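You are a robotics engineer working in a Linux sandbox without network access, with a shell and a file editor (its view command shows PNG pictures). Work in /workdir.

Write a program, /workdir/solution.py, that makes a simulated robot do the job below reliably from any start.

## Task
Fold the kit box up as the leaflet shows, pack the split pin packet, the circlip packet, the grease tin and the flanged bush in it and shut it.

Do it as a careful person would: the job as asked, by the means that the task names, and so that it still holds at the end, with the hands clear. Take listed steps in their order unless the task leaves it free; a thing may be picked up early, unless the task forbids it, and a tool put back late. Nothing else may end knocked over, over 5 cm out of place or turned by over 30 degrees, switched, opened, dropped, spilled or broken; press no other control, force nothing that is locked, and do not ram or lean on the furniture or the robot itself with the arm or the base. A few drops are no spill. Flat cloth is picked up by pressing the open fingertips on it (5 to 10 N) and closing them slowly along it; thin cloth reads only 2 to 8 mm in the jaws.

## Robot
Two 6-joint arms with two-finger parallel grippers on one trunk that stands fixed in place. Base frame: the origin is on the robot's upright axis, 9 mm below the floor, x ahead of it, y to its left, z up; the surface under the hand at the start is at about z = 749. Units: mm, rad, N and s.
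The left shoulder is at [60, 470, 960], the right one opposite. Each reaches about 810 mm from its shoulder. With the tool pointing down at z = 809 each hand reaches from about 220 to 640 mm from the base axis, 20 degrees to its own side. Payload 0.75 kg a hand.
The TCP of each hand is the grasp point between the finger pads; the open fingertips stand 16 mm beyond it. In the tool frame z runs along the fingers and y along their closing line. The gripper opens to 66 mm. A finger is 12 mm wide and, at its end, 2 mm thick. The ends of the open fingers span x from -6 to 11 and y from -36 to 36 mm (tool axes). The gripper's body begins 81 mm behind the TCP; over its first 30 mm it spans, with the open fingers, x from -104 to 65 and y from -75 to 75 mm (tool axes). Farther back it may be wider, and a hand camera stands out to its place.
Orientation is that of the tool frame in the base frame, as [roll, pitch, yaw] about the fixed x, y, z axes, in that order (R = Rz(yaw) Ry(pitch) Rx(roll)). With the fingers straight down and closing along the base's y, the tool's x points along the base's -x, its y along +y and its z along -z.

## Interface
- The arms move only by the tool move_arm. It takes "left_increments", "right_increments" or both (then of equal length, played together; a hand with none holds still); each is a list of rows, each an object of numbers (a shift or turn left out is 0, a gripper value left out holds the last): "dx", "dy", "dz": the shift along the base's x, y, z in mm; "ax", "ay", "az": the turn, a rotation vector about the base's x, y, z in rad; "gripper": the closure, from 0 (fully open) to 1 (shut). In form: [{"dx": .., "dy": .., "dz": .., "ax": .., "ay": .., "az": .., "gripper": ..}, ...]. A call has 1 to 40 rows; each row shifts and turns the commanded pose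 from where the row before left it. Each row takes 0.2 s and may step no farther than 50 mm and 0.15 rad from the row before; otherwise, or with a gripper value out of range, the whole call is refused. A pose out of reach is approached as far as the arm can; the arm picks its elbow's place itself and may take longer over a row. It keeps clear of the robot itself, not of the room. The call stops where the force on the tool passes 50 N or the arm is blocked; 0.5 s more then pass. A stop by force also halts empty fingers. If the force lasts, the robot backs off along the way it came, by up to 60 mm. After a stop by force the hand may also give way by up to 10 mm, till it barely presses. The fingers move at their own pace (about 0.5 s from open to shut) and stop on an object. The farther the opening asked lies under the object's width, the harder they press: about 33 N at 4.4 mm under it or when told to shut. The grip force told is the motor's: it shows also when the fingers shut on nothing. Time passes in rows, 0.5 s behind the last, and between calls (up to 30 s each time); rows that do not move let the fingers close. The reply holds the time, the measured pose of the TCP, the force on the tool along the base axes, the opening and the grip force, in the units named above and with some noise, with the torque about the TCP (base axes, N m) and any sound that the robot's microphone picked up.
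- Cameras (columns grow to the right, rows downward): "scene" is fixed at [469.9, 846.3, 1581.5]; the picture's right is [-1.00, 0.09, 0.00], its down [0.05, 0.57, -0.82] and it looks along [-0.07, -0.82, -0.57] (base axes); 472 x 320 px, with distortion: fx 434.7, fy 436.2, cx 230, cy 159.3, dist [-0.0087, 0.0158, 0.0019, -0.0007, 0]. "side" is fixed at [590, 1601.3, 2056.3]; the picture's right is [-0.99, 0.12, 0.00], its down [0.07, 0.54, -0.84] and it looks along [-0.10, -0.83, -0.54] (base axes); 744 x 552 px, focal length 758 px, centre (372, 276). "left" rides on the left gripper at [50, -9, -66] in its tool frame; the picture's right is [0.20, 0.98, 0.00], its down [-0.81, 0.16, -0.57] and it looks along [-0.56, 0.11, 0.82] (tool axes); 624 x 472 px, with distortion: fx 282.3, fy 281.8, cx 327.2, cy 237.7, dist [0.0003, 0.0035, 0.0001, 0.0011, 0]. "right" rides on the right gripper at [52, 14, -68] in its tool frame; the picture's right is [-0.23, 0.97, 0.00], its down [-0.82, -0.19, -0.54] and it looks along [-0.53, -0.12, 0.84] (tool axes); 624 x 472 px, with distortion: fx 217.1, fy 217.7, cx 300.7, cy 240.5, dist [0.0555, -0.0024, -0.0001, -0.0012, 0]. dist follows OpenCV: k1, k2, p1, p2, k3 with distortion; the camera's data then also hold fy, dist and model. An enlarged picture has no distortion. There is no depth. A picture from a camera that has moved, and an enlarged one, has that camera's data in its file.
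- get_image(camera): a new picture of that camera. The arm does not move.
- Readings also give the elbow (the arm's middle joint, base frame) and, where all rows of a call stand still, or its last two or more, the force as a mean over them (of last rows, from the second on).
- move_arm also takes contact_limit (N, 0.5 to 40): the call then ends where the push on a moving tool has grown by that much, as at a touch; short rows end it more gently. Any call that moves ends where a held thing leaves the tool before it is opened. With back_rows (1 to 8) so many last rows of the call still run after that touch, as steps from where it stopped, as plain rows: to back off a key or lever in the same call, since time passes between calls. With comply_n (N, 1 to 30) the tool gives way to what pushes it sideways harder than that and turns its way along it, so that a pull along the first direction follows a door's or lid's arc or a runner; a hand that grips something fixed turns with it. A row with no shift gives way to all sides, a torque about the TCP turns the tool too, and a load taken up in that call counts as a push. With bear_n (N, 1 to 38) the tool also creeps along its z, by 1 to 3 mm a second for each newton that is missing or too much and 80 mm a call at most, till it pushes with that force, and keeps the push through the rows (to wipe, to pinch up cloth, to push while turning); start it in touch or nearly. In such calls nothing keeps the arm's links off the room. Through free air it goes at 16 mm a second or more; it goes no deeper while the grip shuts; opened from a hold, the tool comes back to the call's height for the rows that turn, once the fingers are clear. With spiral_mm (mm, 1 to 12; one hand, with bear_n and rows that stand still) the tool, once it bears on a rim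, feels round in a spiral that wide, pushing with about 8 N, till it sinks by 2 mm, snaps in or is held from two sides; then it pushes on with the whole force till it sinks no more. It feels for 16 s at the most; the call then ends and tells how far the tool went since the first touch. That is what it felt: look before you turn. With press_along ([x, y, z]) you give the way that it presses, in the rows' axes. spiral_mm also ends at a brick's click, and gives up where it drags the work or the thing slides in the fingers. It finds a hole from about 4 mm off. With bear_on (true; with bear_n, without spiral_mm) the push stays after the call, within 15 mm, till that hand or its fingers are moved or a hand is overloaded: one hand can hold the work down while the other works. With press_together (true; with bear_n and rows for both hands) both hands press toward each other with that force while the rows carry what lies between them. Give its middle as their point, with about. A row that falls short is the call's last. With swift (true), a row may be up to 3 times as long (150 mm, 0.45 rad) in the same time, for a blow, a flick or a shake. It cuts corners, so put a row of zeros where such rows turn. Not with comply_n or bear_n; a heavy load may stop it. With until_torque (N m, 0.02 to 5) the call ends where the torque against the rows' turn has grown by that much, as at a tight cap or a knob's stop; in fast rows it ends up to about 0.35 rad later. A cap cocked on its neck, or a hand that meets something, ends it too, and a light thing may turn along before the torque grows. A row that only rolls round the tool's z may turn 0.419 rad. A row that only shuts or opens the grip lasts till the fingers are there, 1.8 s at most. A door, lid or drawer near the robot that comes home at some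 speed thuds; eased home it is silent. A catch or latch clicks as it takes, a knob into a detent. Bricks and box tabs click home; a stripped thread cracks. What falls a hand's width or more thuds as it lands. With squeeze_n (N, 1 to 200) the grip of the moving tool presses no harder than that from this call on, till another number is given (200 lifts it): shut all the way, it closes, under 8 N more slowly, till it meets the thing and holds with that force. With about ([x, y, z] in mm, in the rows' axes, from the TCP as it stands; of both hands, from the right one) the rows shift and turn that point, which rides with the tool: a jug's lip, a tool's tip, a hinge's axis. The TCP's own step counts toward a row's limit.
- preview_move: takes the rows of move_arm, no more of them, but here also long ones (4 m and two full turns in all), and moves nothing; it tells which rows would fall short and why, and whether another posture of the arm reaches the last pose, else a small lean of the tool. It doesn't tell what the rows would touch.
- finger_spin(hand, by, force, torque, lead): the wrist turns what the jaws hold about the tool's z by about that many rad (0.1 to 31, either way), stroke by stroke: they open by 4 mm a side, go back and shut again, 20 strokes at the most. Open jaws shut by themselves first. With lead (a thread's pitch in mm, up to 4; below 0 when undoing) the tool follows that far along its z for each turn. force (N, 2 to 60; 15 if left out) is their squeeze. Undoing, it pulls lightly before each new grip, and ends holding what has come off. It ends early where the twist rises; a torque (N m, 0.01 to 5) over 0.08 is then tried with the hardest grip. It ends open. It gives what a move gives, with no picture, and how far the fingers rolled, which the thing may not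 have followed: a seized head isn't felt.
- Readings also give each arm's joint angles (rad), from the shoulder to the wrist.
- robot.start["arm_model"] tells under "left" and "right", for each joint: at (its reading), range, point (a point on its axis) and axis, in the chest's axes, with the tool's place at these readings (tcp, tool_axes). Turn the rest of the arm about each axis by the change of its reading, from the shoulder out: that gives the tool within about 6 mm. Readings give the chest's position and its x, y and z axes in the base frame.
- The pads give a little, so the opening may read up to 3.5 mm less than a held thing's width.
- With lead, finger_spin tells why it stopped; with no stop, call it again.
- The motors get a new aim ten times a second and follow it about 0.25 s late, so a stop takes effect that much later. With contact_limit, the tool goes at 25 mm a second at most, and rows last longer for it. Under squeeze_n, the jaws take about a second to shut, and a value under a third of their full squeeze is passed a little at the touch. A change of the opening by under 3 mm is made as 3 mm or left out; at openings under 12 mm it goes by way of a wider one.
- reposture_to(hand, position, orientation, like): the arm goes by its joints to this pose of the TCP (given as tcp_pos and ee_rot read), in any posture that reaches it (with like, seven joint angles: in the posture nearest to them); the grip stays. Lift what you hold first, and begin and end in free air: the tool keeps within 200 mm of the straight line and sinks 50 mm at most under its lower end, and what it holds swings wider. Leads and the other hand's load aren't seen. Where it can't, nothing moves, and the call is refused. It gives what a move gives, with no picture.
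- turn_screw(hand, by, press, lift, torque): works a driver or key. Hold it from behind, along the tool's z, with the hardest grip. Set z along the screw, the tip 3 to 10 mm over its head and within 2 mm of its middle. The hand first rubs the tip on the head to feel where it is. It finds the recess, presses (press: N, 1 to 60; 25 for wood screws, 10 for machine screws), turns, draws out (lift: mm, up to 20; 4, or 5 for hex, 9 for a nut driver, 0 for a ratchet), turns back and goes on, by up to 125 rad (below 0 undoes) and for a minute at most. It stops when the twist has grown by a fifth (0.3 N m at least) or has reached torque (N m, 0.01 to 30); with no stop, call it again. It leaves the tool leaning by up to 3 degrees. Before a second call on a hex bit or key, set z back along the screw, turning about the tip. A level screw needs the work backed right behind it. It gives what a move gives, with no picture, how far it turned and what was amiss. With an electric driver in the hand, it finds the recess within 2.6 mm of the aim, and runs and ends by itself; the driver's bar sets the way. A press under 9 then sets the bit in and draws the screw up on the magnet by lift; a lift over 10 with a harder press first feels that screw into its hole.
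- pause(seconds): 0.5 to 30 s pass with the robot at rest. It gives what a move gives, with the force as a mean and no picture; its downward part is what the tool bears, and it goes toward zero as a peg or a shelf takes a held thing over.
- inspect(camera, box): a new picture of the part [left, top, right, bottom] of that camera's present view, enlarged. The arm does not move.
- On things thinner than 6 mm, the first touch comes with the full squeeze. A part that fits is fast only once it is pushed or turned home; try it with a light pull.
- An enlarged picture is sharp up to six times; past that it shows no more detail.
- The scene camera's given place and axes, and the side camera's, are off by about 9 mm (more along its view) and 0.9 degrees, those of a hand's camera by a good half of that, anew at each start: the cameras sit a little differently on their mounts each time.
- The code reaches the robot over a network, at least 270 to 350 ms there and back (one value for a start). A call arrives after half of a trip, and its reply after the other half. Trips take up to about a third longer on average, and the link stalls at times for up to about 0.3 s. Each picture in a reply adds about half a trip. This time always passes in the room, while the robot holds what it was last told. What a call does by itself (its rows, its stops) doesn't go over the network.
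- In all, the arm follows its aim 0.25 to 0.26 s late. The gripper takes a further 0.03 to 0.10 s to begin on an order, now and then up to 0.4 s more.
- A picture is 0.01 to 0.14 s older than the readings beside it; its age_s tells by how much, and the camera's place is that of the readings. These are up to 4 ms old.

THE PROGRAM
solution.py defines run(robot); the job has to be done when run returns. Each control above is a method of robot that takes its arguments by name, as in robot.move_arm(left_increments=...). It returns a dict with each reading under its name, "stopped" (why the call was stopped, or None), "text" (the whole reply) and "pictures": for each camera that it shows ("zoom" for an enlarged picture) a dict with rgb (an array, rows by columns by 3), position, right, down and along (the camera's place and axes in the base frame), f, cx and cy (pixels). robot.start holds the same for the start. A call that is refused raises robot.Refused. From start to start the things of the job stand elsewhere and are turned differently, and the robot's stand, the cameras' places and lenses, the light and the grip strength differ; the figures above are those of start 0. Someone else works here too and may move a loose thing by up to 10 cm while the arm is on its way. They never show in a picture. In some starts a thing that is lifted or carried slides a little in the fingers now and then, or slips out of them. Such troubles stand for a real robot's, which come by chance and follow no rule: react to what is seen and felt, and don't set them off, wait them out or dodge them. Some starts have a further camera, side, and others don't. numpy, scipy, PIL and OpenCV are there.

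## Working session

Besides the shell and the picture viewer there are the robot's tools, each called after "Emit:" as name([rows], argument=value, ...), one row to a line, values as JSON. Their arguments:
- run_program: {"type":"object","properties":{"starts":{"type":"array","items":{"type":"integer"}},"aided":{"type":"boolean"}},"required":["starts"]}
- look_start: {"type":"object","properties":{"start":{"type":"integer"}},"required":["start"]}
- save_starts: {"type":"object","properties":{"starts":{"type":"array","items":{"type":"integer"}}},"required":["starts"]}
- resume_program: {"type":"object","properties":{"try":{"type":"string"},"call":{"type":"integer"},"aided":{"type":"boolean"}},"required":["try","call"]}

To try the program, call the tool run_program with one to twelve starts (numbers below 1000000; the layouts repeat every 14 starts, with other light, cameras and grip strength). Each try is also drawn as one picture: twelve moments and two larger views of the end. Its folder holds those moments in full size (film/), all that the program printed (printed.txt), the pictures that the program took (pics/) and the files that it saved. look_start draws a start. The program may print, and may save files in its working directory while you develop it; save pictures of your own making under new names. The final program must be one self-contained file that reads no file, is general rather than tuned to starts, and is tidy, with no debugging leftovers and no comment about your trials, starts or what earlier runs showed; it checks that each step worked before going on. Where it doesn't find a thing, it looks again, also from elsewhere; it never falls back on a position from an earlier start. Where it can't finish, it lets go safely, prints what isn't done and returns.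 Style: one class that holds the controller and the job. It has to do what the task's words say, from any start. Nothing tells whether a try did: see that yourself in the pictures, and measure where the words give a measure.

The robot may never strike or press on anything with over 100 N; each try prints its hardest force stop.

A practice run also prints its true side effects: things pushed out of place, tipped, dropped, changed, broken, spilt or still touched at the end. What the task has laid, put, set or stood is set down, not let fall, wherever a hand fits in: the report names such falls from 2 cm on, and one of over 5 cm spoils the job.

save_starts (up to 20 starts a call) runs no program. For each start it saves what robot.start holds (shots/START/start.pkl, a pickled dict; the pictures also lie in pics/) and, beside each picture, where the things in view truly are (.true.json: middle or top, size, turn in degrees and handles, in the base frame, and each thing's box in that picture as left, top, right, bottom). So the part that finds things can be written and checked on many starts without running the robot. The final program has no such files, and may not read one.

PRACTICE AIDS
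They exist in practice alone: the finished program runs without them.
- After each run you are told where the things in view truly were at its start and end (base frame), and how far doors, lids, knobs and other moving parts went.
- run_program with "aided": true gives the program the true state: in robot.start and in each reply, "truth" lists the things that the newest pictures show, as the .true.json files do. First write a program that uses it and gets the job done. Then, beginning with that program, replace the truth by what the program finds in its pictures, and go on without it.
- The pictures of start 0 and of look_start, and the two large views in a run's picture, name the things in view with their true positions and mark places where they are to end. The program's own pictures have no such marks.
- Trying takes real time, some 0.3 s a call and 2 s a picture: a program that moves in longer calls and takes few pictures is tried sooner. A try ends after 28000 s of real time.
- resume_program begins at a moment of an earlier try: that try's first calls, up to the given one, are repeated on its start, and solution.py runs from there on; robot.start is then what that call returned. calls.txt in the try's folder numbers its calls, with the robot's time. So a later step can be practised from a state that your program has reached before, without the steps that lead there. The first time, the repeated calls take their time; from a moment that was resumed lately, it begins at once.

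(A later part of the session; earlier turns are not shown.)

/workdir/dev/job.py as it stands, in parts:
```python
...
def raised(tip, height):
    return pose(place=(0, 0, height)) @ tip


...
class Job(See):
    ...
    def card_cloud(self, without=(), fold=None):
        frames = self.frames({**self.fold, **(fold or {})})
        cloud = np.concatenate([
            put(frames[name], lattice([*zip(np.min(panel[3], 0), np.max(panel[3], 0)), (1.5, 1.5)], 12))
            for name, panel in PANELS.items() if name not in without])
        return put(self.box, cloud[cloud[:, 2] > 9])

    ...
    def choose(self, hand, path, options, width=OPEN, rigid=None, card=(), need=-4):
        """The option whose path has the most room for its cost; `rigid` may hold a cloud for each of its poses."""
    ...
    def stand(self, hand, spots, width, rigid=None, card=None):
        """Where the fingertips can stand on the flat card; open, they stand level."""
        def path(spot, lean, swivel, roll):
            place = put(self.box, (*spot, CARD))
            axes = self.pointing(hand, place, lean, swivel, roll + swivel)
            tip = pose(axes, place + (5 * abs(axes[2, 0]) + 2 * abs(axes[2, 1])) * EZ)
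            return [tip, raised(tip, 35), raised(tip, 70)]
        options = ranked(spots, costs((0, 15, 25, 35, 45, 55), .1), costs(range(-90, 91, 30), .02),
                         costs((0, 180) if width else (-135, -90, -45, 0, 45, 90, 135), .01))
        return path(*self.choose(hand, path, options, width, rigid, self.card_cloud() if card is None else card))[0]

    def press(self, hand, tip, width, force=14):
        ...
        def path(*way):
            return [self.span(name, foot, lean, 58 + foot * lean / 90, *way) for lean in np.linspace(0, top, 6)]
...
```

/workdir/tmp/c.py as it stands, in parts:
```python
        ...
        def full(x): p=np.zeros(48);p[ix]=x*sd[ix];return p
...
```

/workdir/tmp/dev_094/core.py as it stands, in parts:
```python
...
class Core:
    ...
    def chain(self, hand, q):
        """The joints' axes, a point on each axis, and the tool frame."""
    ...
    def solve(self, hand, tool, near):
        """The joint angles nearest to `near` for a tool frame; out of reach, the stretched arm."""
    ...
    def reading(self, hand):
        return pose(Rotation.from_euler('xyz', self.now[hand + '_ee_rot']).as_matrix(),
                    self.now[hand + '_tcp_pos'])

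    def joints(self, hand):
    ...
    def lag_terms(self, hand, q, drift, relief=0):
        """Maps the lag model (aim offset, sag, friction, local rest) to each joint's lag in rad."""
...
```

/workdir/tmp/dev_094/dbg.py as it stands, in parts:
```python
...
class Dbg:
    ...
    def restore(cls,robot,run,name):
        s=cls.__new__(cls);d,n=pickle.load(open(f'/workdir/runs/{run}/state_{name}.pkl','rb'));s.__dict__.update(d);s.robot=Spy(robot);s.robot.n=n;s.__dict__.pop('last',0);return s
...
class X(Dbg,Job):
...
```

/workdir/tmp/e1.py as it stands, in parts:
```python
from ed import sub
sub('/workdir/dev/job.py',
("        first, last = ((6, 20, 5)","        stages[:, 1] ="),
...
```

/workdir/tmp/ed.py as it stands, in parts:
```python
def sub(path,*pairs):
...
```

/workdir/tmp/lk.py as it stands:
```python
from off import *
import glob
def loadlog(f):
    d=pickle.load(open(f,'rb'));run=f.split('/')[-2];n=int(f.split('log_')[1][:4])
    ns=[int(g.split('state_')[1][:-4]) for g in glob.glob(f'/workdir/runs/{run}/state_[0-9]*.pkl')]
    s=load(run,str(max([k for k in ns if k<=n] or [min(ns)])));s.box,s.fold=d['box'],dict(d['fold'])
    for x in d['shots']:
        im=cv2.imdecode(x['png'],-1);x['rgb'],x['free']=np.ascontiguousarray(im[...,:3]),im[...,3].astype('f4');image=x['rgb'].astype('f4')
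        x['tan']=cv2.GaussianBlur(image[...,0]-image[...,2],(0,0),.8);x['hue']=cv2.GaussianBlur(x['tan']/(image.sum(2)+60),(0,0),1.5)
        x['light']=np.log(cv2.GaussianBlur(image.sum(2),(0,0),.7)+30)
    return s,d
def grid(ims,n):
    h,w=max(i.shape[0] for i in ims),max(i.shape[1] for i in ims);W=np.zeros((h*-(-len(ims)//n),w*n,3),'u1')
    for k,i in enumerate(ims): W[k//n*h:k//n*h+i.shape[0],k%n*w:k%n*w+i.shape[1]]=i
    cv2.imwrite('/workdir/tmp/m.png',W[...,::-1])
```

View /workdir/tmp/m.png

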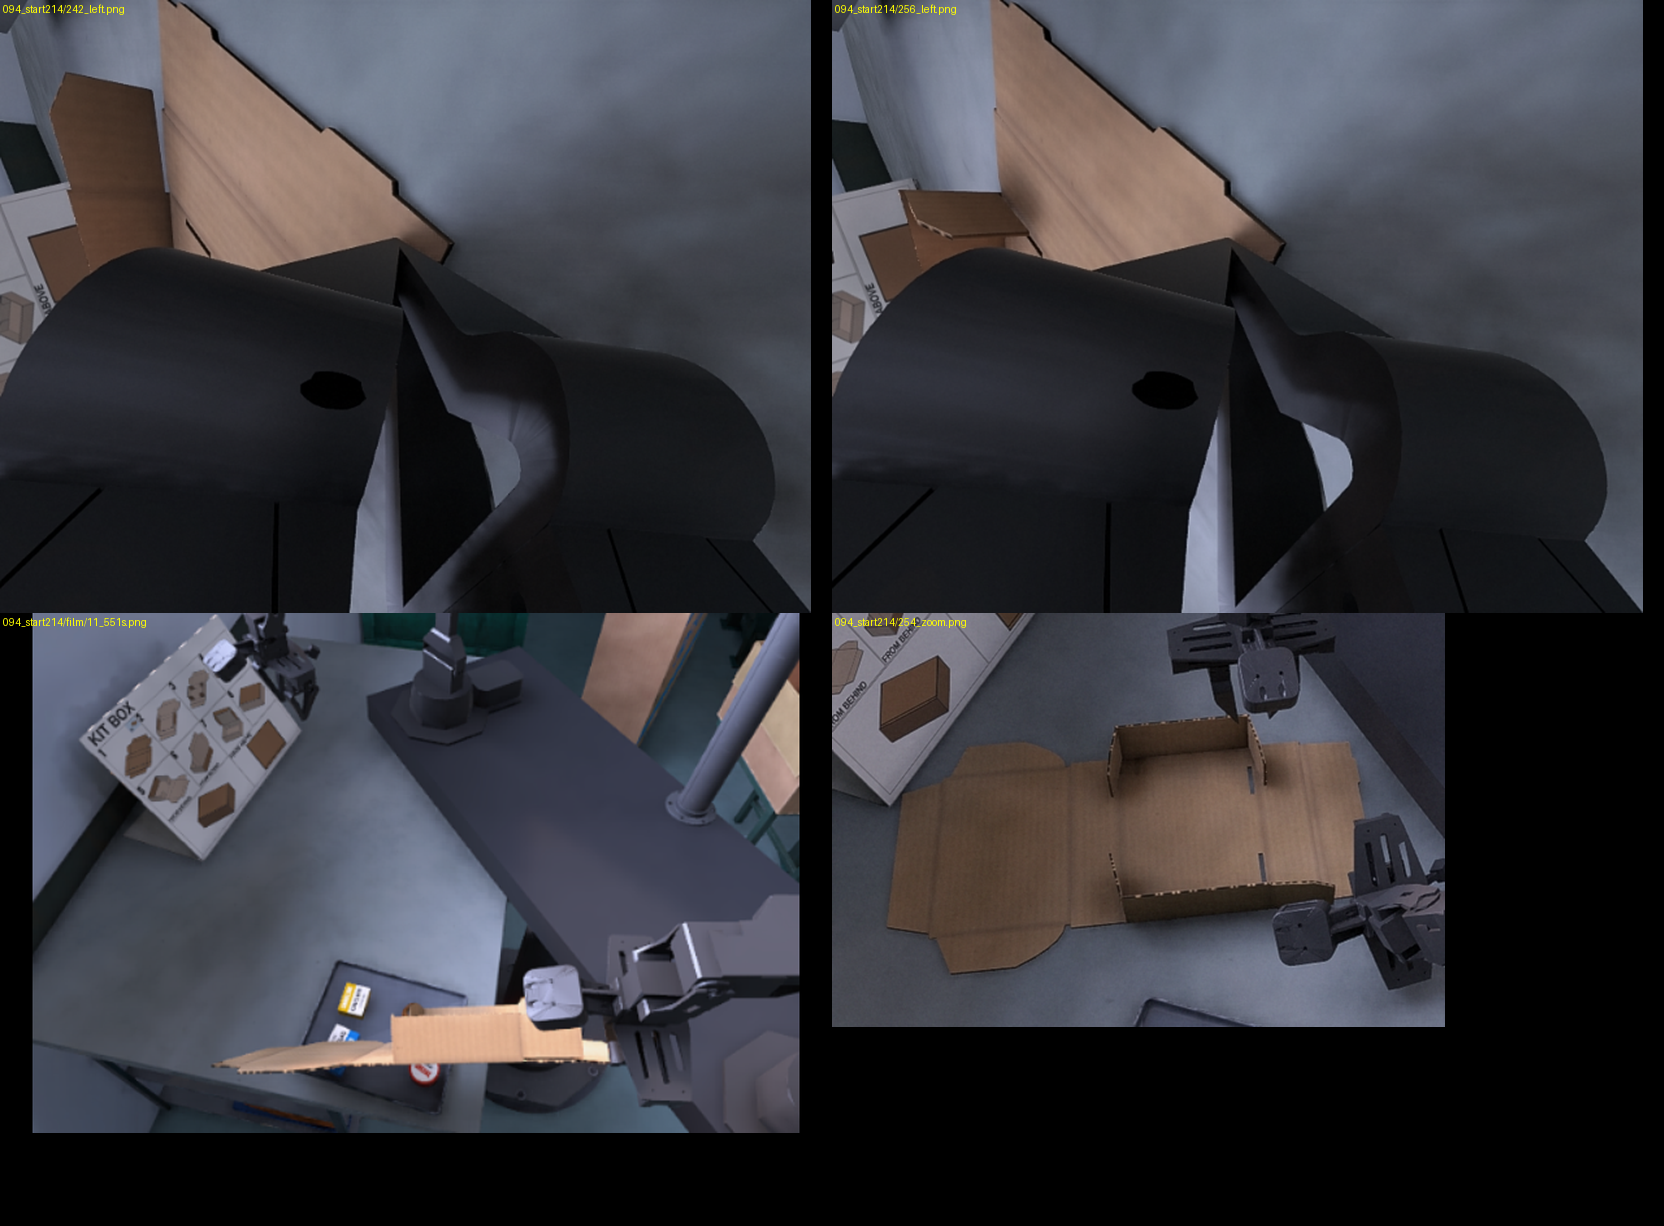

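```bash
cd /workdir; python - <<'E'
import sys;sys.path.insert(0,'tmp')
from ed import sub
sub('dev/job.py',"""        return path(*self.choose(hand, path, options, width, rigid, self.card_cloud() if card is None else card))[0]
""","""        options = [(cost, way) for cost, way in options if np.tan(rad(way[1])) * abs(np.sin(rad(way[3]))) < .72]
        return path(*self.choose(hand, path, options, width, rigid, self.card_cloud() if card is None else card))[0]
""",'"""Where the fingertips can stand on the flat card; open, they stand level."""','"""Where the fingertips can stand on the flat card: open, they stand level; shut, not so flat that they dig in."""')
E
python tmp/st.py 094 15 . 221 222 | cut -c1-230 | tail -90
```

```text
== 221
choose l ((-55, -63, 53), 60, 10, 90) wrist 9
choose r (75, 30, 10, 0) 18
[702] lid: box[0 -1 0] lid=51 | r [74 -8 118] e[-1 2 0] F[3 2 2] w0 g0 | l [-56 -54 51] e[-2 0 -2] F[-1 -3 16] w0 g0
[707] look 0.17 BAD flap 51/43: box[1 0 0]
shut the lid: the box is not where it should be
[716] look 0.29 BAD flap 29/43 BAD lid 52/41: box[1 1 0] lid=41
choose r (0, 0) 18
shut the lid: the box is not to be made out
FAILED shut the lid
== 222
choose l ((-55, -63, 53), 60, -10, 90) thing 11
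choose r (75, 30, 10, 0) 18
[690] lid: box[0 1 0] lid=51 | r [74 -9 118] e[-1 1 0] F[3 3 2] w0 g0 | l [-53 -55 51] e[0 -2 -3] F[-1 -3 16] w0 g26
[696] look 0.53: 
choose l (-60, 40, 20) 18
[702] tuck:  Rbe=90 flap=58 lid=55 | l [-60 -41 136] e[0 0 -1 ] F[0 -2 2] w46 g0
choose r (1,) 18
[710] stop:  Lbe=90 back=90 | r [-60 83 0] e[0 2 0] F[3 1 21] w66 g0 | l [-60 -41 136] e[0 0 -1] F[0 -1 2] w46 g0
[711] tuck: box[1 -1 0] y-1 t0 flap=80 lid=60 | l [-60 -42 119] e[0 1 1] F[1 -3 4] w40 g0
[712] tuck: box[1 -1 0] flap=101 | l [-61 -41 105] e[-1 3 2] F[0 -3 3] w35 g2
slip stop 6
[714] tuck: box[1 -1 0] back=89 flap=108 lid=63 | l [-62 -41 97] e[-2 4 7] F[-1 0 -2] w30 g2
[715] tuck: box[0 -1 0] flap=113 lid=72 | l [-62 -42 79] e[-2 6 11] F[0 -1 2] w31 g2
[716] tuck: box[1 -1 0] lid=63 | l [-62 -39 99] e[-2 6 9] F[0 -2 -1] w28 g0
[717] tuck: box[1 -3 0] | l [-62 -40 100] e[-2 6 10] F[0 -6 2] w28 g1
[718] tuck: box[1 -3 0] flap=116 lid=73 | l [-62 -42 79] e[-2 7 11] F[-1 -3 3] w30 g3
[719] tuck: box[1 -3 0] flap=112 lid=63 | l [-62 -39 99 ] e[-2 6 9] F[0 -1 1] w30 g1
[720] tuck: box[1 -4 0] flap=115 | l [-61 -39 101] e[-1 7 11] F[2 -4 2] w30 g1
[721] tuck: box[1 -4 0] back=87 flap=116 lid=73 | l [-61 -42 79] e[-1 6 11] F[0 -3 3] w31 g3
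[722] tuck: box[1 -4 0] lid=64 | l [-62 -38 100] e[-2 8 10] F[0 0 -1] w30 g0
[723] tuck: box[1 -6 0] | l [-61 -39 101] e[-1 6 11] F[-1 -5 3] w30 g1
[724] tuck: box[1 -6 0] flap=120 lid=74 | l [-61 -42 79] e[-1 7 10] F[0 -2 4] w31 g3
[725] tuck: box[1 -6 0] flap=117 lid=64 | l [-61 -39 98] e[-1 7 8] F[0 -3 -1] w30 g1
[726] tuck: box[1 -7 0] | l [-61 -39 100] e[-1 7 10] F[0 -6 2] w30 g1
shut the lid: the flap does not go in
[736] look 0.46 BAD lid 52/44 BAD flap 16/71 BAD Rbe 101/88: box[-1 0 0] Lbe=88 Rbe=88 back=61 flap=71 lid=44
choose r (0, 0) 18
[753] review BAD flap 20/71 BAD lid 53/42: box[0 1 0] back=50 lid=42
choose l ((-55, -63, 53), 55, 10, 90) platform 14
choose r (40, 60, -90) thing 2
[765] lid: box[0 1 0] lid=54 | r [68 -2 113] e[-2 4 -1] F[0 1 -1] w0 g23 | l [-56 -57 50] e[0 -4 -2] F[0 1 20] w0 g23
[771] look 0.45 BAD flap 43/70 BAD Rbe 98/89:  y1 t0 Rbe=89
choose l (-40, 30, -10) 18
[778] tuck:  y1 t0 | l [-42 -38 134] e[-2 -2 -3] F[0 0 1] w47 g0
choose r (1,) 18
[786] stop: box[0 -2 0] back=77 flap=75 | r [-39 90 1] e[1 9 0] F[4 4 22] w66 g0 | l [-42 -38 134] e[-2 -2 -3] F[0 -1 2] w47 g0
[787] tuck: box[0 -12 0] flap=123 lid=51 | l [-41 -41 113] e[-1 -2 -2] F[-1 -5 2] w44 g0
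[788] tuck: box[0 -12 0] | l [-42 -40 102] e[-2 2 1 ] F[1 -2 3] w37 g0
[789] tuck: box[0 -12 0] flap=119 | l [-41 -39 91] e[-1 4 3] F[1 -1 2] w34 g0
[790] tuck: box[0 -12 0] flap=104 | l [-43 -46 63] e[-3 -2 -3] F[-1 -4 2] w37 g0
[791] eased: box[0 -12 0] flap=72 | l [-41 -51 60] e[-1 -5 -7] F[1 3 -2] w37 g0
[792] left: box[0 -12 0] back=69 | l [-41 -51 60] e[-1 -5 -7] F[1 4 -1] w37 g0
choose r (70, 20, 45) thing 3
[798] over: box[0 -12 0] Rbe=87 | r [72 -33 75] e[2 2 0] F[-1 -1 2] w0 g26 | l [-41 -51 60] e[-1 -5 -7] F[1 4 -2] w37 g0
[800] gone: box[0 -13 0] y1 t0 lid=42 | r [72 -33 75] e[2 2 0] F[-1 -1 2] w0 g25
[801] shut: box[0 -13 0] y1 t0 back=50 | r [73 -32 54] e[3 2 0] F[-1 0 2] w0 g25
[803] shut: box[0 -13 0] y1 t0 | r [74 -32 53] e[4 3 0] F[0 0 0] w0 g26
[815] look 0.44 BAD flap -0/72 BAD lid 91/42: box[1 0 0]
choose r (0, 0) 18
[831] review: box[-1 -1 0]
choose l ((-55, -63, 53), 65, -10, 90) thing 8
choose r (50, 75, 90) thing 2
[842] lid: box[-1 -1 0] lid=54 | r [68 -2 112] e[-2 3 -2] F[-1 1 -1] w0 g25 | l [-53 -56 51] e[0 -3 -3] F[0 -1 23] w0 g26
[848] look 0.60:  Rbe=89
choose l (-40, 30, -10) 18
[854] tuck:  lid=60 | l [-41 -31 128] e[-1 0 2] F[0 -2 2] w47 g0
choose r (1,) 18
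[862] stop:  back=82 | r [-40 86 0] e[0 5 0 ] F[0 2 20] w66 g0 | l [-41 -31 128] e[-1 0 2] F[0 -2 2] w47 g0
[863] tuck: box[0 -5 0] flap=82 lid=64 | l [-42 -39 114] e[-2 0 0] F[0 -1 2] w44 g0
[864] tuck: box[0 -5 0] flap=98 | l [-41 -38 104] e[-1 3 3] F[0 -2 2] w37 g1
[865] tuck: box[0 -4 0] Lbe=89 back=84 flap=109 lid=69 | l [-42 -38 92] e[-2 5 4] F[1 -2 4] w32 g2
[866] tuck: box[0 -3 0] back=86 flap=105 lid=79 | l [-42 -42 68] e[-2 2 2] F[1 -1 3] w36 g2
[867] eased: box[0 -3 0] back=88 flap=95 | l [-42 -49 63] e[-2 -3 -3] F[1 5 -2] w35 g1
[868] left: box[0 -3 0] lid=81 | l [-42 -50 63] e[-2 -3 -3] F[0 4 -1] w35 g1
choose r (70, 20, 45) platform 2
[874] over: box[0 -3 0] | r [74 -32 72] e[4 2 -3] F[0 -1 2] w0 g25 | l [-41 -50 63] e[-1 -4 -3] F[1 4 -2] w35 g1
[876] gone: box[0 -4 0] y1 t0 flap=93 | r [74 -32 72] e[4 2 -3] F[0 0 2] w0 g25
[877] shut: box[0 -4 0] y1 t0 flap=87 lid=92 | r [75 -32 52] e[5 3 -1] F[-1 0 3] w0 g25
[879] shut: box[0 -4 0] y1 t0 | r [75 -32 52] e[5 3 -1] F[-2 -1 2] w0 g24
[891] look 0.53: box[1 0 0]
choose r (0, 0) 18
[906] review BAD lid 103/93 BAD Lbe 82/89: box[-1 0 0]
MARK end 911
[913] look 0.69: box[0 1 0]
DONE {'Lfe': 90, 'top': 93, 'Rbe': 89, 'front': 89, 'inner': 86, 'flap': 87, 'Ls': 90, 'Lw': 100}
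```

```bash
cd /workdir; sed -n 95,210p dev/see.py
```

```text
    # ------------------------------------------------------------------ the half folded box

    def locate(self, shots, skip, reach, step):
        """Searches round the box's last place for where its rims fit best."""
        moves = lattice([(-reach, reach)] * 2 + [(-reach, reach)], step)
        boxes = np.array([self.box @ pose(rz(a / 160), (x, y, 0)) for x, y, a in moves])
        score = -norm(moves, axis=1) / reach * .1
        for shot in shots:
            owner, flat, outward, alone = self.rims(shot, self.box, self.fold, 2)
            keep, frames, views = alone & ~np.isin(owner, skip), self.frames(self.fold), inv(shot['pose']) @ boxes
            inner, outer = (self.pixels(shot, self.folded(frames, owner, flat + way * outward)[keep] @ views[:, :3, :3].transpose(0, 2, 1)
                                        + views[:, None, :3, 3]) for way in (-step, step))
            score += (np.clip(sample(shot['hue'], inner) - sample(shot['hue'], outer), -.06, .06)
                      * sample(shot['free'], inner) * sample(shot['free'], outer)).sum(1)
        self.box = boxes[score.argmax()]

    def shadow(self, shot, fold):
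        """The card's outline in a picture of a quarter of the size."""
        mask, view = np.zeros(shot['free'][::4, ::4].shape, 'u1'), inv(shot['pose']) @ self.box
        spots = self.pixels(shot, put(view, self.folded(self.frames(fold), *CORNERS)))
        for ring in np.clip(4 * spots, -1e5, 1e5).astype('i4').reshape(len(PANELS), -1, 2):
            cv2.fillConvexPoly(mask, cv2.convexHull(ring), 1, shift=4)
        return mask > 0

    def tint(self, shot):
        """For each pixel of that size: its area in square cm, counted against the card where it lacks the card's colour."""
        hue, free, inside = shot['hue'][::4, ::4], shot['free'][::4, ::4] > .99, self.shadow(shot, self.fold)
        if min((free & inside).sum(), (free & ~inside).sum()) < 200:
            return 0 * hue
        card, ground = np.percentile(hue[free & inside], 60), np.percentile(hue[free & ~inside], 40)
        area = (.4 * norm(shot['pose'][:3, 3] - put(self.box, (0, 0, 25))) / shot['f']) ** 2
        return free * min(area, .2) * np.clip((4 * hue - 2 * card - 2 * ground) / max(card - ground, .06), -1, 1)

    def evidence(self, shots, fold):
        """How well the pictures bear these folds out, by the card's rims and its outline."""
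        finds = [self.match(shot, self.box, fold, 2.5, 2) for shot in shots]
        return sum(2 * np.minimum(found['strength'] / 8, 1).sum() - .7 * len(found['sought'])
                   + .5 * shot['tint'][self.shadow(shot, fold)].sum() for shot, found in zip(shots, finds))

    def refine(self, shots, spread, reaches):
        """Fits the box's place and folds to the rims; returns the share of them that was found."""
        box, fold = self.box, np.array([self.fold[name] for name in CREASES])
        scale = np.r_[.05, 8, 8, [spread[name] for name in CREASES], [1.2] * 3 * len(shots)]

        def errors(x):
            y = x * scale
            self.box, self.fold = box @ pose(rz(y[0]), (*y[1:3], 0)), dict(zip(CREASES, fold + y[3:3 + len(fold)]))
            frames = self.frames(self.fold)
            parts = [self.misses(shot, found, pose(place=slip) @ inv(shot['pose']) @ self.box, frames)
                     for shot, found, slip in zip(shots, finds, y[3 + len(fold):].reshape(-1, 3))]
            gaps = np.concatenate(parts) / reach * 3
            return np.r_[np.sign(gaps) * np.sqrt(np.log1p(gaps ** 2)) * .7, x]
        x = np.zeros(len(scale))
        for reach in reaches:
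            finds = [self.match(shot, self.box, self.fold, reach) for shot in shots]
            x = least_squares(errors, x, max_nfev=8).x
            rest = errors(x)[:-len(x)]
        return (np.abs(rest) < .8).sum() / (sum(len(found['sought']) for found in finds) + 30)

    def fit(self, shots, changed):
        """The box's place and folds from pictures, where the creases named may be far from their guess."""
        moving = set(changed)
        for name in CREASES:
            if PANELS[name][0] in moving:
                moving.add(name)
        skip, start = [k for k, name in enumerate(PANELS) if name in moving], (self.box, self.fold)
        for reach, step in ((24, 4), (126, 7)):
            self.box, self.fold = start
            self.locate(shots, skip, reach, step)
            self.refine(shots, dict.fromkeys(CREASES, .5), (6, 3))
            for shot in shots:
                shot['tint'] = self.tint(shot)
            for name in sorted(changed, key=CREASES.index) + [name for name in CREASES if name not in self.fast]:
                guess, rate = start[1][name], .12 if name in changed else .3
                angles = {self.fold[name], *np.arange(0, max(guess + 25, 30 * (name in changed)), 5 if name in changed else 8.)}
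                self.fold = max(({**self.fold, name: angle} for angle in angles),
                                key=lambda fold: self.evidence(shots, fold) - rate * min(abs(fold[name] - guess), 30)
                                - 4 * (name not in changed and fold[name] != self.fold[name]))
            loose = [name for name in CREASES if name in changed or abs(self.fold[name] - start[1][name]) > 3]
            share = self.refine(shots, {name: 8 if name in loose else 1 for name in CREASES}, (5, 3, 2))
            if share > .35:
                break
        self.fold = {name: start[1][name] if name in self.fast else angle * (angle > 3.5 or start[1][name] < 0)
                     for name, angle in self.fold.items()}
        return share

    def refit(self, shots):
        """As fit, for a box that may have sprung into any of its usual shapes."""
        share = self.fit(shots, ())
        for names, shapes in SHAPES.items():
            if names[0] not in self.fast:
                self.fold = max([self.fold] + [{**self.fold, **dict(zip(names, shape))} for shape in shapes],
                                key=lambda fold: self.evidence(shots, fold))
                share = self.fit(shots, names)
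        if share < .2:
            raise RuntimeError('the box is not to be made out')

    def glance(self):
        middle = put(self.box, (0, 50, 25))
        shots = [self.shoot(camera, middle, 240) for camera in self.fixed]
        for hand in HANDS:
            if not shots or unit(put(inv(self.tip(hand) @ inv(TIP) @ self.mount[hand]), middle))[2] > .3 and norm((self.tip(hand)[:3, 3] - middle)[:2]) < 330:
                shots.append(self.shoot(hand))
        return shots

    def look(self, expect=(), place=None):
        """Brings the box's place and folds up to date, from what is expected and what the cameras show."""
        self.fold.update(expect)
        self.box = self.box if place is None else place
        if not self.dry and self.fit(self.glance(), list(expect)) < .18:
            raise RuntimeError('the box is not where it should be')
```

```bash
cd /workdir; grep -h -B1 -A2 "slip stop" runs/0{82,84,85,87,94}_*/full.txt | sed 's/box\[[^]]*\] y[-0-9]* t[0-9]*//' | cut -c1-150 | head -150; sed -n 711,715p runs/094_start222/calls.txt
```

```text
[592] grip:  | r [-196.4 -94. 5.6] e[ 1.4 0.1 -2.9] F[0 0 6] w41 g12
  slip stop 5
pack part 2 of 4: the part is not in the fingers
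[608] look 0.57: 
--
[619] hook:  front=88 inner=52 top=97 | r [ 54. -58.6 18. ] e[-1. -2.5 3.6] F[ 5 -4 11] w36 g3
  slip stop 1
[622] hook:  front=90 inner=112 top=68 | r [ 50.8 -66.1 19.1] e[-4.2 0.4 4.6] F[-1 0 4] w11 g28
[623] hook:  inner=119 top=60 | r [ 51.2 -64.5 19.9] e[-3.8 0. 6.4] F[-4 1 -1] w8 g22
--
[854] grip:  | l [-243.2 -92. 7.4] e[-0.5 -1.3 -1.1] F[ 2 -2 8] w39 g10
  slip stop 3
pack part 2 of 4: the part is not in the fingers
[866] look 0.61: 
--
[937] grip:  | l [-345.9 0.8 19.2] e[0.2 1.6 1.8] F[ 1 -4 2] w47 g7
  slip stop 9
pack part 3 of 4: the part is not in the fingers
[955] look 0.58: 
--
[297] look 0.44 BAD Rfe 90/98 BAD top 75/92 BAD inner 29/10 BAD Lfe 83/91 BAD Ls 79/90: 
  slip stop 16
[299] hook:  Rfe=92 inner=51 top=98 | r [ 54.7 -54.2 14.3] e[-0.3 2. -0.1] F[-2 1 -2] w36 g2
[301] hook:  Rfe=90 Rs=89 inner=109 top=71 | r [ 50.5 -63.7 19.8] e[-4.5 2.8 5.3] F[-1 0 2] w10 g21
--
[368] hook:  Lfe=92 Rfe=91 inner=50 top=98 | r [ 52. -54.9 15.2] e[-0.9 1.5 0.7] F[ 3 -3 7] w36 g3
  slip stop 5
[371] hook:  Ls=88 Rs=88 inner=110 top=70 | r [ 48.4 -60.5 19.9] e[-5.9 6. 5.4] F[-1 2 1] w9 g32
[372] hook:  Lfe=90 inner=117 top=63 | r [ 50.1 -62.1 16.5] e[-3.9 2.5 3. ] F[-2 2 -2] w8 g30
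--
[429] look 0.56 BAD Rfe 82/94 BAD top 64/86 BAD inner 28/20 BAD Lfe 85/94 BAD Ls 83/89: 
  slip stop 14
[431] hook:  Lfe=90 Ls=90 Rfe=90 Rs=90 inner=52 top=97 | r [ 57.2 -58.6 17. ] e[ 0.1 -2.3 2.6] F[-1 -4 10] w36 g5
[433] hook:  inner=111 top=69 | r [ 54. -63.5 18.7] e[-1.7 3.1 4.2] F[0 1 8] w12 g32
--
[368] hook:  Lfe=90 Rfe=90 inner=46 top=98 | r [ 54.5 -57.7 18.2] e[-0.5 -1.5 3.7] F[ 3 -7 11] w36 g4
  slip stop 1
[371] hook:  inner=89 top=77 | r [ 49.6 -63.8 22.7] e[-5.4 2.7 8.2] F[ 0 -5 7] w18 g32
[372] hook:  inner=119 top=61 | r [ 47.6 -67.1 20.6] e[-7.4 -2.6 7.1] F[-2 -5 6] w8 g28
--
   choose r ((1, 0), 0.0, 0, 20) card 18
  slip stop 1
[607] grip:  | r [-229.3 69.2 8.7] e[-2.4 -0.1 0.2] F[ 1 -2 -1] w32 g10
[615] look 0.57: 
--
[529] hook:  Lfe=172 Rfe=172 front=107 inner=14 top=112 | r [ 52. -48. 18.8] e[-0.9 8.3 4.4] F[ 4 -2 13] w38 g7
  slip stop 5
[533] hook:  Lfe=170 Rfe=170 front=100 inner=10 top=125 | r [ 50. -54.1 16. ] e[-4.3 12.4 1.5] F[ 4 8 40] w34 g25
[534] hook:  Lfe=167 Rfe=167 front=90 top=136 | r [ 50.3 -60.5 15.8] e[-3.7 4.1 2.3] F[ 2 4 25] w26 g20
--
[457] look 0.70 BAD Rfe 90/102 BAD Lfe 90/102 BAD top 74/94 BAD inner 28/8: 
  slip stop 13
[459] hook:  Lfe=90 Rfe=90 inner=54 top=97 | r [ 71.4 -59.6 18.5] e[-0.8 -3.3 4.1] F[ 2 -2 7] w36 g3
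  slip stop 6
[463] hook:  Ls=89 Rs=89 back=3 inner=109 top=71 | r [ 63.3 -69.5 23.5] e[-7.4 -2.9 9. ] F[ 1 1 19] w20 g32
[464] hook:  | r [ 64.7 -71. 21.9] e[-6.3 -6.4 8.4] F[ 0 -2 10] w12 g33
--
[762] grip:  | r [-221.7 -176.3 9.8] e[-2.3 -0.5 0.9] F[3 2 1] w43 g8
  slip stop 5
pack part 2 of 4: the part is not in the fingers
[772] look 0.58: 
--
[417] hook:  Lfe=90 Rfe=90 inner=52 top=97 | r [ 52.9 -55.9 17.4] e[0. 0.5 3. ] F[ 5 -5 12] w36 g3
  slip stop 5
[421] hook:  inner=111 top=69 | r [ 51.2 -57.1 20.4] e[-3.1 9.5 5.9] F[0 2 5] w10 g33
[422] hook:  inner=120 top=60 | r [ 50.6 -58.3 20.2] e[-3.4 6.2 6.7] F[1 1 9] w8 g32
--
[90] over:  Rbe=-21 Rfe=-21 Rs=144 | r [65.1 -0.9 13.3] e[ 3. -0.9 0.6] F[ 8 -2 17] w22 g5
  slip stop 6
[99] look 0.63:  Rbe=-12 Rfe=-12 Rs=81
STEP 1 fold the left side t=195 call 99
--
[131] over:  Lbe=-17 Lfe=-17 Ls=143 | r [-64.4 -2.4 13.4] e[-2.4 -2.4 0.7] F[-4 1 15] w22 g7
  slip stop 6
[140] look 0.65:  Lbe=-9 Lfe=-9 Ls=82
STEP 2 fold the right back ear t=283 call 140
--
[556] grip:  | r [ -75.6 -182.9 10.2] e[ 2.6 2.5 -2.8] F[1 1 8] w38 g10
  slip stop 3
pack part 1 of 4: the part is not in the fingers
[567] look 0.51: 
--
[607] grip:  | r [ -75.8 -183.3 13.2] e[0.6 0.8 0.2] F[1 0 2] w29 g10
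  slip stop 13
pack part 1 of 4: the part is not in the fingers
[623] look 0.46: 
--
[538] grip:  Rbe=85 | r [-194.2 -59. 6.3] e[ 1.4 -0.2 -2.2] F[2 1 4] w42 g10
  slip stop 4
pack part 1 of 4: the part is not in the fingers
[549] look 0.66: 
--
[596] grip:  | r [-195. -55.3 8.6] e[1.6 0.6 0.1] F[5 2 5] w38 g7
  slip stop 3
[606] look 0.65: 
[608] laid:  | r [ 1.9 32.8 9.7] e[1.9 0.8 1.7] F[3 0 9] w32 g10
--
[156] over:  Rbe=-16 Rfe=-16 Rs=142 | r [68.4 18.4 11.2] e[ 2.9 -1.6 -0.2] F[ 8 -6 20] w19 g4
  slip stop 6
[165] look 0.73:  Rbe=-7 Rfe=-7 Rs=77
STEP 1 fold the left side t=304 call 165
--
[524] grip:  lid=8 | r [-225. 8.8 8. ] e[-0.3 -0.2 -0.5] F[2 0 3] w31 g10
  slip stop 4
pack part 1 of 4: the part is not in the fingers
[538] look 0.54:  Rbe=85
--
[570] grip:  | r [-226.2 9.2 6.7] e[ 2.1 -0.5 -1.8] F[2 0 1] w40 g10
  slip stop 4
pack part 1 of 4: the part is not in the fingers
[586] look 0.58: 
--
[353] look 0.65 BAD Rfe 90/102 BAD Lfe 90/101: 
  slip stop 13
[355] hook:  Lfe=90 Rfe=90 front=90 inner=52 top=97 | r [ 70.5 -55.4 14.6] e[0.5 0.8 0.2] F[ 2 -1 -2] w36 g2
[358] hook:  inner=59 | r [ 66.3 -57.2 16.8] e[-3.7 9.3 2.3] F[2 5 4] w27 g17
--
[451] look 0.59 BAD Rfe 78/104 BAD inner 20/30 BAD top 86/76 BAD Lfe 90/102: 
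  slip stop 11
[453] hook:  Lfe=89 Rfe=89 front=88 inner=72 top=79 | r [ 56.4 -58.4 17.7] e[ 1.4 -2.2 3.3] F[ 0 -3 7] w36 g2
  slip stop 5
[457] hook:  Lfe=92 Rfe=92 front=91 inner=75 top=86 | r [ 56.1 -60. 15.6] e[1.1 6.5 1.1] F[8 5 8] w24 g20
[458] hook:  Lfe=90 Rfe=90 front=89 inner=81 top=84 | r [ 55.3 -60.8 15.8] e[0.3 3.7 2.3] F[5 3 8] w19 g20
--
[605] look 0.61 BAD inner 17/65 BAD top 77/57: 
  slip stop 13
[607] hook:  Rfe=91 Rs=87 front=89 inner=90 top=62 | r [ 72.2 -54.7 11.8] e[ 2.2 1.5 -2.7] F[-1 -4 2] w36 g3
[610] hook:  Ls=88 back=3 inner=109 top=71 | r [ 68.1 -57.8 15.8] e[-1.9 8.7 1.3] F[4 5 4] w10 g20
--
[794] look 0.63 BAD Rbe 76/83:  Rbe=83
  slip stop 12
[797] laid:  | r [ 0.5 32.4 13. ] e[ 0.5 0.4 -0.6] F[1 0 0] w0 g16
   seen [ 8.4 15.7  3. ] [32.2 33.5]
--
[386] hook:  Lfe=92 Ls=90 Rfe=92 inner=52 top=97 | r [ 54.9 -58.1 14. ] e[-0.1 -1.9 -0.4] F[ 3 -4 8] w36 g3
  slip stop 1
[390] hook:  Lfe=90 Rfe=90 back=3 inner=82 top=82 | r [ 50.4 -58.9 23. ] e[-4.6 7.6 8.5] F[0 2 2] w20 g25
[391] hook:  back=0 inner=111 top=69 | r [ 52.7 -62.9 18.2] e[-2.3 1.6 4.7] F[-2 2 -3] w8 g33
--
[358] look 0.60 BAD Lfe 83/89 BAD top 83/95 BAD inner 20/8: 
  slip stop 12
[360] hook:  front=89 inner=56 top=97 | r [ 70.4 -57.8 18.5] e[-1.7 -1.5 4.1] F[-1 -2 1] w35 g2
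[363] hook:  front=90 inner=110 top=70 | r [ 68.5 -65.1 20.2] e[-2.2 1.4 5.7] F[2 1 4] w11 g27
--
[581] grip:  | l [-248.6 -89.6 6.9] e[-0.6 -1.5 -1.6] F[ 0 -2 7] w39 g10
  slip stop 4
pack part 1 of 4: the part is not in the fingers
[593] look 0.60: 
--
[632] grip:  | l [-248.8 -87.5 8.4] e[ 0. -0.8 -0.1] F[ 0 -1 6] w37 g9
711 1552.3 s move_arm
712 1554.6 s move_arm
713 1557.4 s move_arm
714 1558.5 s move_arm
715 1561.5 s move_arm
```

```bash
cd /workdir; cat tmp/ev1.py tmp/ev.py; ls runs/094_start221/log_07*
```

```text
from ev import *
f=sys.argv[1];s,d=prep(f);T={**s.fold,**d['F']};s.fit(d['shots'],list(d['expect']));ims=[]
for x in d['shots']:
    o=x['name']
    for F in (s.fold,T):
        m=s.match(x,s.box,F,2.5,2);o+=' | n%d f%.0f t%.0f'%(len(m['sought']),np.minimum(m['strength']/8,1).sum(),x['tint'][s.shadow(x,F)].sum())
    print(o);im=np.clip(x['rgb']*1.4,0,255).astype('u1');ims.append(cv2.resize(draw(s,x,fold=T,im=draw(s,x,col=(255,0,0),im=im)),(560,400),interpolation=cv2.INTER_AREA))
grid(ims[:int(sys.argv[2]) if len(sys.argv)>2 else 4],2)
import os;os.environ['OMP_NUM_THREADS']=os.environ['OPENBLAS_NUM_THREADS']='1'
from lk import *
from multiprocessing import Pool
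cv2.setNumThreads(1)
def prep(f):
    s,d=loadlog(f)
    if os.environ.get('NOSIDE'): d['shots']=[x for x in d['shots'] if x['name']!='side']
    for x in d['shots']:
        if x['name'] not in HANDS and '/075' in f:
            L=put(inv(x['pose']),PLATFORM);L[:,2]=np.maximum(L[:,2],3);cv2.fillConvexPoly(x['free'],cv2.convexHull(np.clip(s.pixels(x,L),-2e4,2e4).astype('i4')),0)
    return s,d
def one(f):
    s,d=prep(f);t=time.time();g=dict(s.fold);share,doubt=s.fit(d['shots'],list(d['expect']));t=time.time()-t
    e=None if d['B'] is None else s.apart(d['B'],s.box)
    return f,share,e,{k:(s.fold[k],v,g[k],k in d['expect'],doubt[k]) for k,v in d['F'].items()},t
if __name__=='__main__':
    fs=sys.argv[1:];LIM=float(os.environ.get('LIM',6))
    with Pool(2) as p: R=p.map(one,fs,1)
    n=0
    for f,share,e,F,t in R:
        bad=[f"{short(k)}{'*'*c} {a:.0f}/{v:.0f}(g{g:.0f})" for k,(a,v,g,c,db) in F.items() if abs(a-v)>LIM];n+=len(bad)
        if bad or (e or 0)>3: print(f.split('start')[1].replace('/log_',' ')[:-9],'%.2f'%share,'e%.0f'%(e or 0),*bad)
    print('bad',n,'of',sum(len(r[3]) for r in R),'time %.1f'%np.mean([r[4] for r in R]),'share',np.percentile([r[1] for r in R],[5,50]).round(2),'pose',np.percentile([r[2] for r in R if r[2]],[50,90]))
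runs/094_start221/log_0707_look.pkl
runs/094_start221/log_0716_look.pkl
runs/094_start221/log_0728_review.pkl
```

```bash
cd /workdir; grep "STEP 15" runs/094_start222/full.txt; cat > solution.py <<'E'
import sys,os;sys.path[:0]=['/workdir/dev']
from dbg import *
@guarded
def run(robot):
    n=[l.split()[-1] for l in open('/workdir/runs/094_start222/full.txt') if l.startswith('STEP 15')][0]
    s=X.restore(robot,'094_start222',n);s.now=robot.start
    print(' ',robot.start['stopped']);print(' ',robot.start['text'][:900])
    r0=s.reading(L)
    s.now=robot.move_arm(left_increments=[dict(gripper=.2)]+[dict(dz=8)]*8+[dict(dz=-2)]*2+[{}])
    q=s.joints(L);s.drift[L]=np.sign(s.solve(L,raised(s.reading(L),-1),q)-q)
    aim=s.chain(L,q-s.lag_terms(L,q,s.drift[L])@s.lag[L])[2]
    print('sag',(aim-s.reading(L))[:3,3],'aim0-r0',(raised(aim,-60)-r0)[:3,3])
E
cd tmp; python ev1.py ../runs/094_start221/log_0707_look.pkl; cat lk.py | head -30
```

```text
STEP 15 shut the lid t=1471 call 678
STEP 15 shut the lid t=1626 call 753
STEP 15 shut the lid t=1806 call 831
scene | n101 f51 t116 | n100 f57 t115
from off import *
import glob
def loadlog(f):
    d=pickle.load(open(f,'rb'));run=f.split('/')[-2];n=int(f.split('log_')[1][:4])
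    ns=[int(g.split('state_')[1][:-4]) for g in glob.glob(f'/workdir/runs/{run}/state_[0-9]*.pkl')]
    s=load(run,str(max([k for k in ns if k<=n] or [min(ns)])));s.box,s.fold=d['box'],dict(d['fold'])
    for x in d['shots']:
        im=cv2.imdecode(x['png'],-1);x['rgb'],x['free']=np.ascontiguousarray(im[...,:3]),im[...,3].astype('f4');image=x['rgb'].astype('f4')
        x['tan']=cv2.GaussianBlur(image[...,0]-image[...,2],(0,0),.8);x['hue']=cv2.GaussianBlur(x['tan']/(image.sum(2)+60),(0,0),1.5)
        x['light']=np.log(cv2.GaussianBlur(image.sum(2),(0,0),.7)+30)
    return s,d
def grid(ims,n):
    h,w=max(i.shape[0] for i in ims),max(i.shape[1] for i in ims);W=np.zeros((h*-(-len(ims)//n),w*n,3),'u1')
    for k,i in enumerate(ims): W[k//n*h:k//n*h+i.shape[0],k%n*w:k%n*w+i.shape[1]]=i
    cv2.imwrite('/workdir/tmp/m.png',W[...,::-1])Traceback (most recent call last):
  File "/workdir/tmp/ev1.py", line 7, in <module>
    print(o);im=np.clip(x['rgb']*1.4,0,255).astype('u1');ims.append(cv2.resize(draw(s,x,fold=T,im=draw(s,x,col=(255,0,0),im=im)),(560,400),interpolation=cv2.INTER_AREA))
                                                                               ^^^^
NameError: name 'draw' is not defined
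```

Emit:
resume_program(try="094_start222", call=713, aided=true)

```text
start 222: the program ran to its end; ended at 1561 s after 1 calls; force stops 0; side effects: kit box lid is still touched; kit box back is still touched; picture: runs/099_start222/film.png
truly, at the start (base frame, mm): kit box middle [314.0, -124.0, 733.0], turned -106.0 degrees; split pin packet middle [493.0, 189.0, 745.0], turned -153.0 degrees; kit box inside top [316.0, -124.0, 734.0], turned -106.0 degrees; circlip packet middle [491.0, 112.0, 744.0], turned 10.0 degrees; grease tin middle [369.0, 119.0, 743.0], turned 94.0 degrees; flanged bush middle [357.0, 216.0, 744.0], turned -6.0 degrees; kit box back wall middle [407.0, -151.0, 733.0], turned to -0.0 degrees (shut 90.0, open 0.0); kit box left side middle [350.0, -3.0, 733.0], turned to 0.0 degrees (shut 90.0, open 0.0); kit box front wall middle [222.0, -97.0, 733.0], turned to -0.0 degrees (shut 90.0, open 0.0); kit box left back ear middle [442.0, -30.0, 733.0], turned to 0.0 degrees (shut 90.0, open 0.0); kit box wall top middle [195.0, -89.0, 733.0], turned to -0.0 degrees (shut 90.0, open 0.0); kit box right side middle [279.0, -245.0, 733.0], turned to 0.0 degrees (shut 90.0, open 0.0); kit box left front ear middle [256.0, 24.0, 733.0], turned to -0.0 degrees (shut 90.0, open 0.0); kit box right back ear middle [371.0, -272.0, 733.0], turned to 0.0 degrees (shut 90.0, open 0.0); service kit tray middle [431.0, 165.0, 738.0], turned -92.0 degrees; kit box lid middle [494.0, -177.0, 733.0], turned to 0.0 degrees (shut 90.0, open 0.0)
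truly, at the end (base frame, mm): kit box middle [306.0, -88.0, 733.0], turned -150.0 degrees; split pin packet middle [261.0, -115.0, 744.0], turned -57.0 degrees; kit box inside top [307.0, -90.0, 734.0], turned -150.0 degrees; circlip packet middle [356.0, -64.0, 743.0], turned -54.0 degrees; grease tin middle [294.0, -67.0, 742.0], turned 35.0 degrees; flanged bush middle [322.0, -115.0, 743.0], turned -154.0 degrees; kit box left back ear middle [405.0, -110.0, 757.0], turned to 89.1 degrees (shut 90.0, open 0.0); kit box back wall middle [344.0, -153.0, 757.0], turned to 82.3 degrees (shut 90.0, open 0.0); kit box lid flap middle [295.0, -70.0, 885.0], turned to 60.4 degrees (shut 90.0, open 0.0); kit box left lid wing middle [398.0, -60.0, 826.0], turned to 100.7 degrees (shut 90.0, open 0.0); kit box left side middle [394.0, -37.0, 757.0], turned to 89.6 degrees (shut 90.0, open 0.0); kit box lid middle [325.0, -121.0, 835.0], turned to 44.5 degrees (shut 90.0, open 0.0); kit box wall top middle [271.0, -29.0, 781.0], turned to 92.7 degrees (shut 90.0, open 0.0); kit box left front ear middle [334.0, 7.0, 757.0], turned to 89.6 degrees (shut 90.0, open 0.0); kit box right back ear middle [277.0, -185.0, 757.0], turned to 89.1 degrees (shut 90.0, open 0.0); kit box inner wall middle [273.0, -32.0, 757.0], turned to 86.4 degrees (shut 90.0, open 0.0)
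truly, parts that move: kit box back wall turns from 90 (shut) to 0 (open) degrees: -0 at the start, -0.9 to 90.4 on the way, 82.3 at the end; kit box left side turns from 90 (shut) to 0 (open) degrees: 0 at the start, 0 to 142.4 on the way, 89.6 at the end; kit box front wall turns from 90 (shut) to 0 (open) degrees: -0 at the start, -0.5 to 91.5 on the way, 89.4 at the end; kit box left back ear turns from 90 (shut) to 0 (open) degrees: 0 at the start, -13.4 to 138.6 on the way, 89.1 at the end; kit box wall top turns from 90 (shut) to 0 (open) degrees: -0 at the start, -0.2 to 97.4 on the way, 92.7 at the end; kit box right side turns from 90 (shut) to 0 (open) degrees: 0 at the start, 0 to 139.1 on the way, 89.6 at the end; kit box left front ear turns from 90 (shut) to 0 (open) degrees: -0 at the start, -13.1 to 136.8 on the way, 89.6 at the end; kit box right back ear turns from 90 (shut) to 0 (open) degrees: 0 at the start, -9.4 to 137.4 on the way, 89.1 at the end
chest position: [-0.1, 0.1, 959.9]
chest axes: [[1.0, 0.0, 0.0001], [0.0, 1.0, -0.0001], [-0.0001, 0.0001, 1.0]]
stopped in row 6 (left hand): the held thing left the tool; the commanded pose is now the measured one
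sag [-1.8 -1.   0.6] aim0-r0 [-2.7  0.3 -9.9]
```

```bash
cd /workdir; cat runs/099*/full.txt
```

```text
  stopped in row 6 (left hand): the held thing left the tool; the commanded pose is now the measured one
  t: 1557.4
left_tcp_pos: [337.1, -18.8, 830.1]
left_ee_rot: [-2.43, -0.283, -2.831]
left_force: [0.4, 1.2, 1.4]
left_wrist_torque: [0.06, 0.04, -0.03]
left_gripper_width: 29.9
left_grasp_force: 2.2
left_joint angles: [0.902, 0.611, 0.0, 1.672, 1.136, 0.49, 0.38]
left_elbow: [196.9, 297.1, 1171.0]
right_tcp_pos: [404.1, -137.2, 747.6]
right_ee_rot: [3.121, -0.138, 2.061]
right_force: [-1.6, -1.0, 2.8]
right_wrist_torque: [0.21, -0.16, 0.01]
right_gripper_width: 65.9
right_grasp_force: 0.0
right_joint angles: [0.714, 0.726, 0.0, 1.573, 0.183, 0.799, 1.67]
right_elbow: [243.8, -309.9, 1145.2]
left joints allow a turn about the tool's z of: [3.316, -2.618]
chest position: [-0.1, 0.1, 959.9]
chest axes: [[1.0, 0.0, 0.0001], [0.0, 1.0, -0.0001], [-0.0001, 0.0001, 1.0]]
stopped in row 6 (left hand): the held thing left the tool; the commanded pose is now the measured one
sag [-1.8 -1.   0.6] aim0-r0 [-2.7  0.3 -9.9]
```

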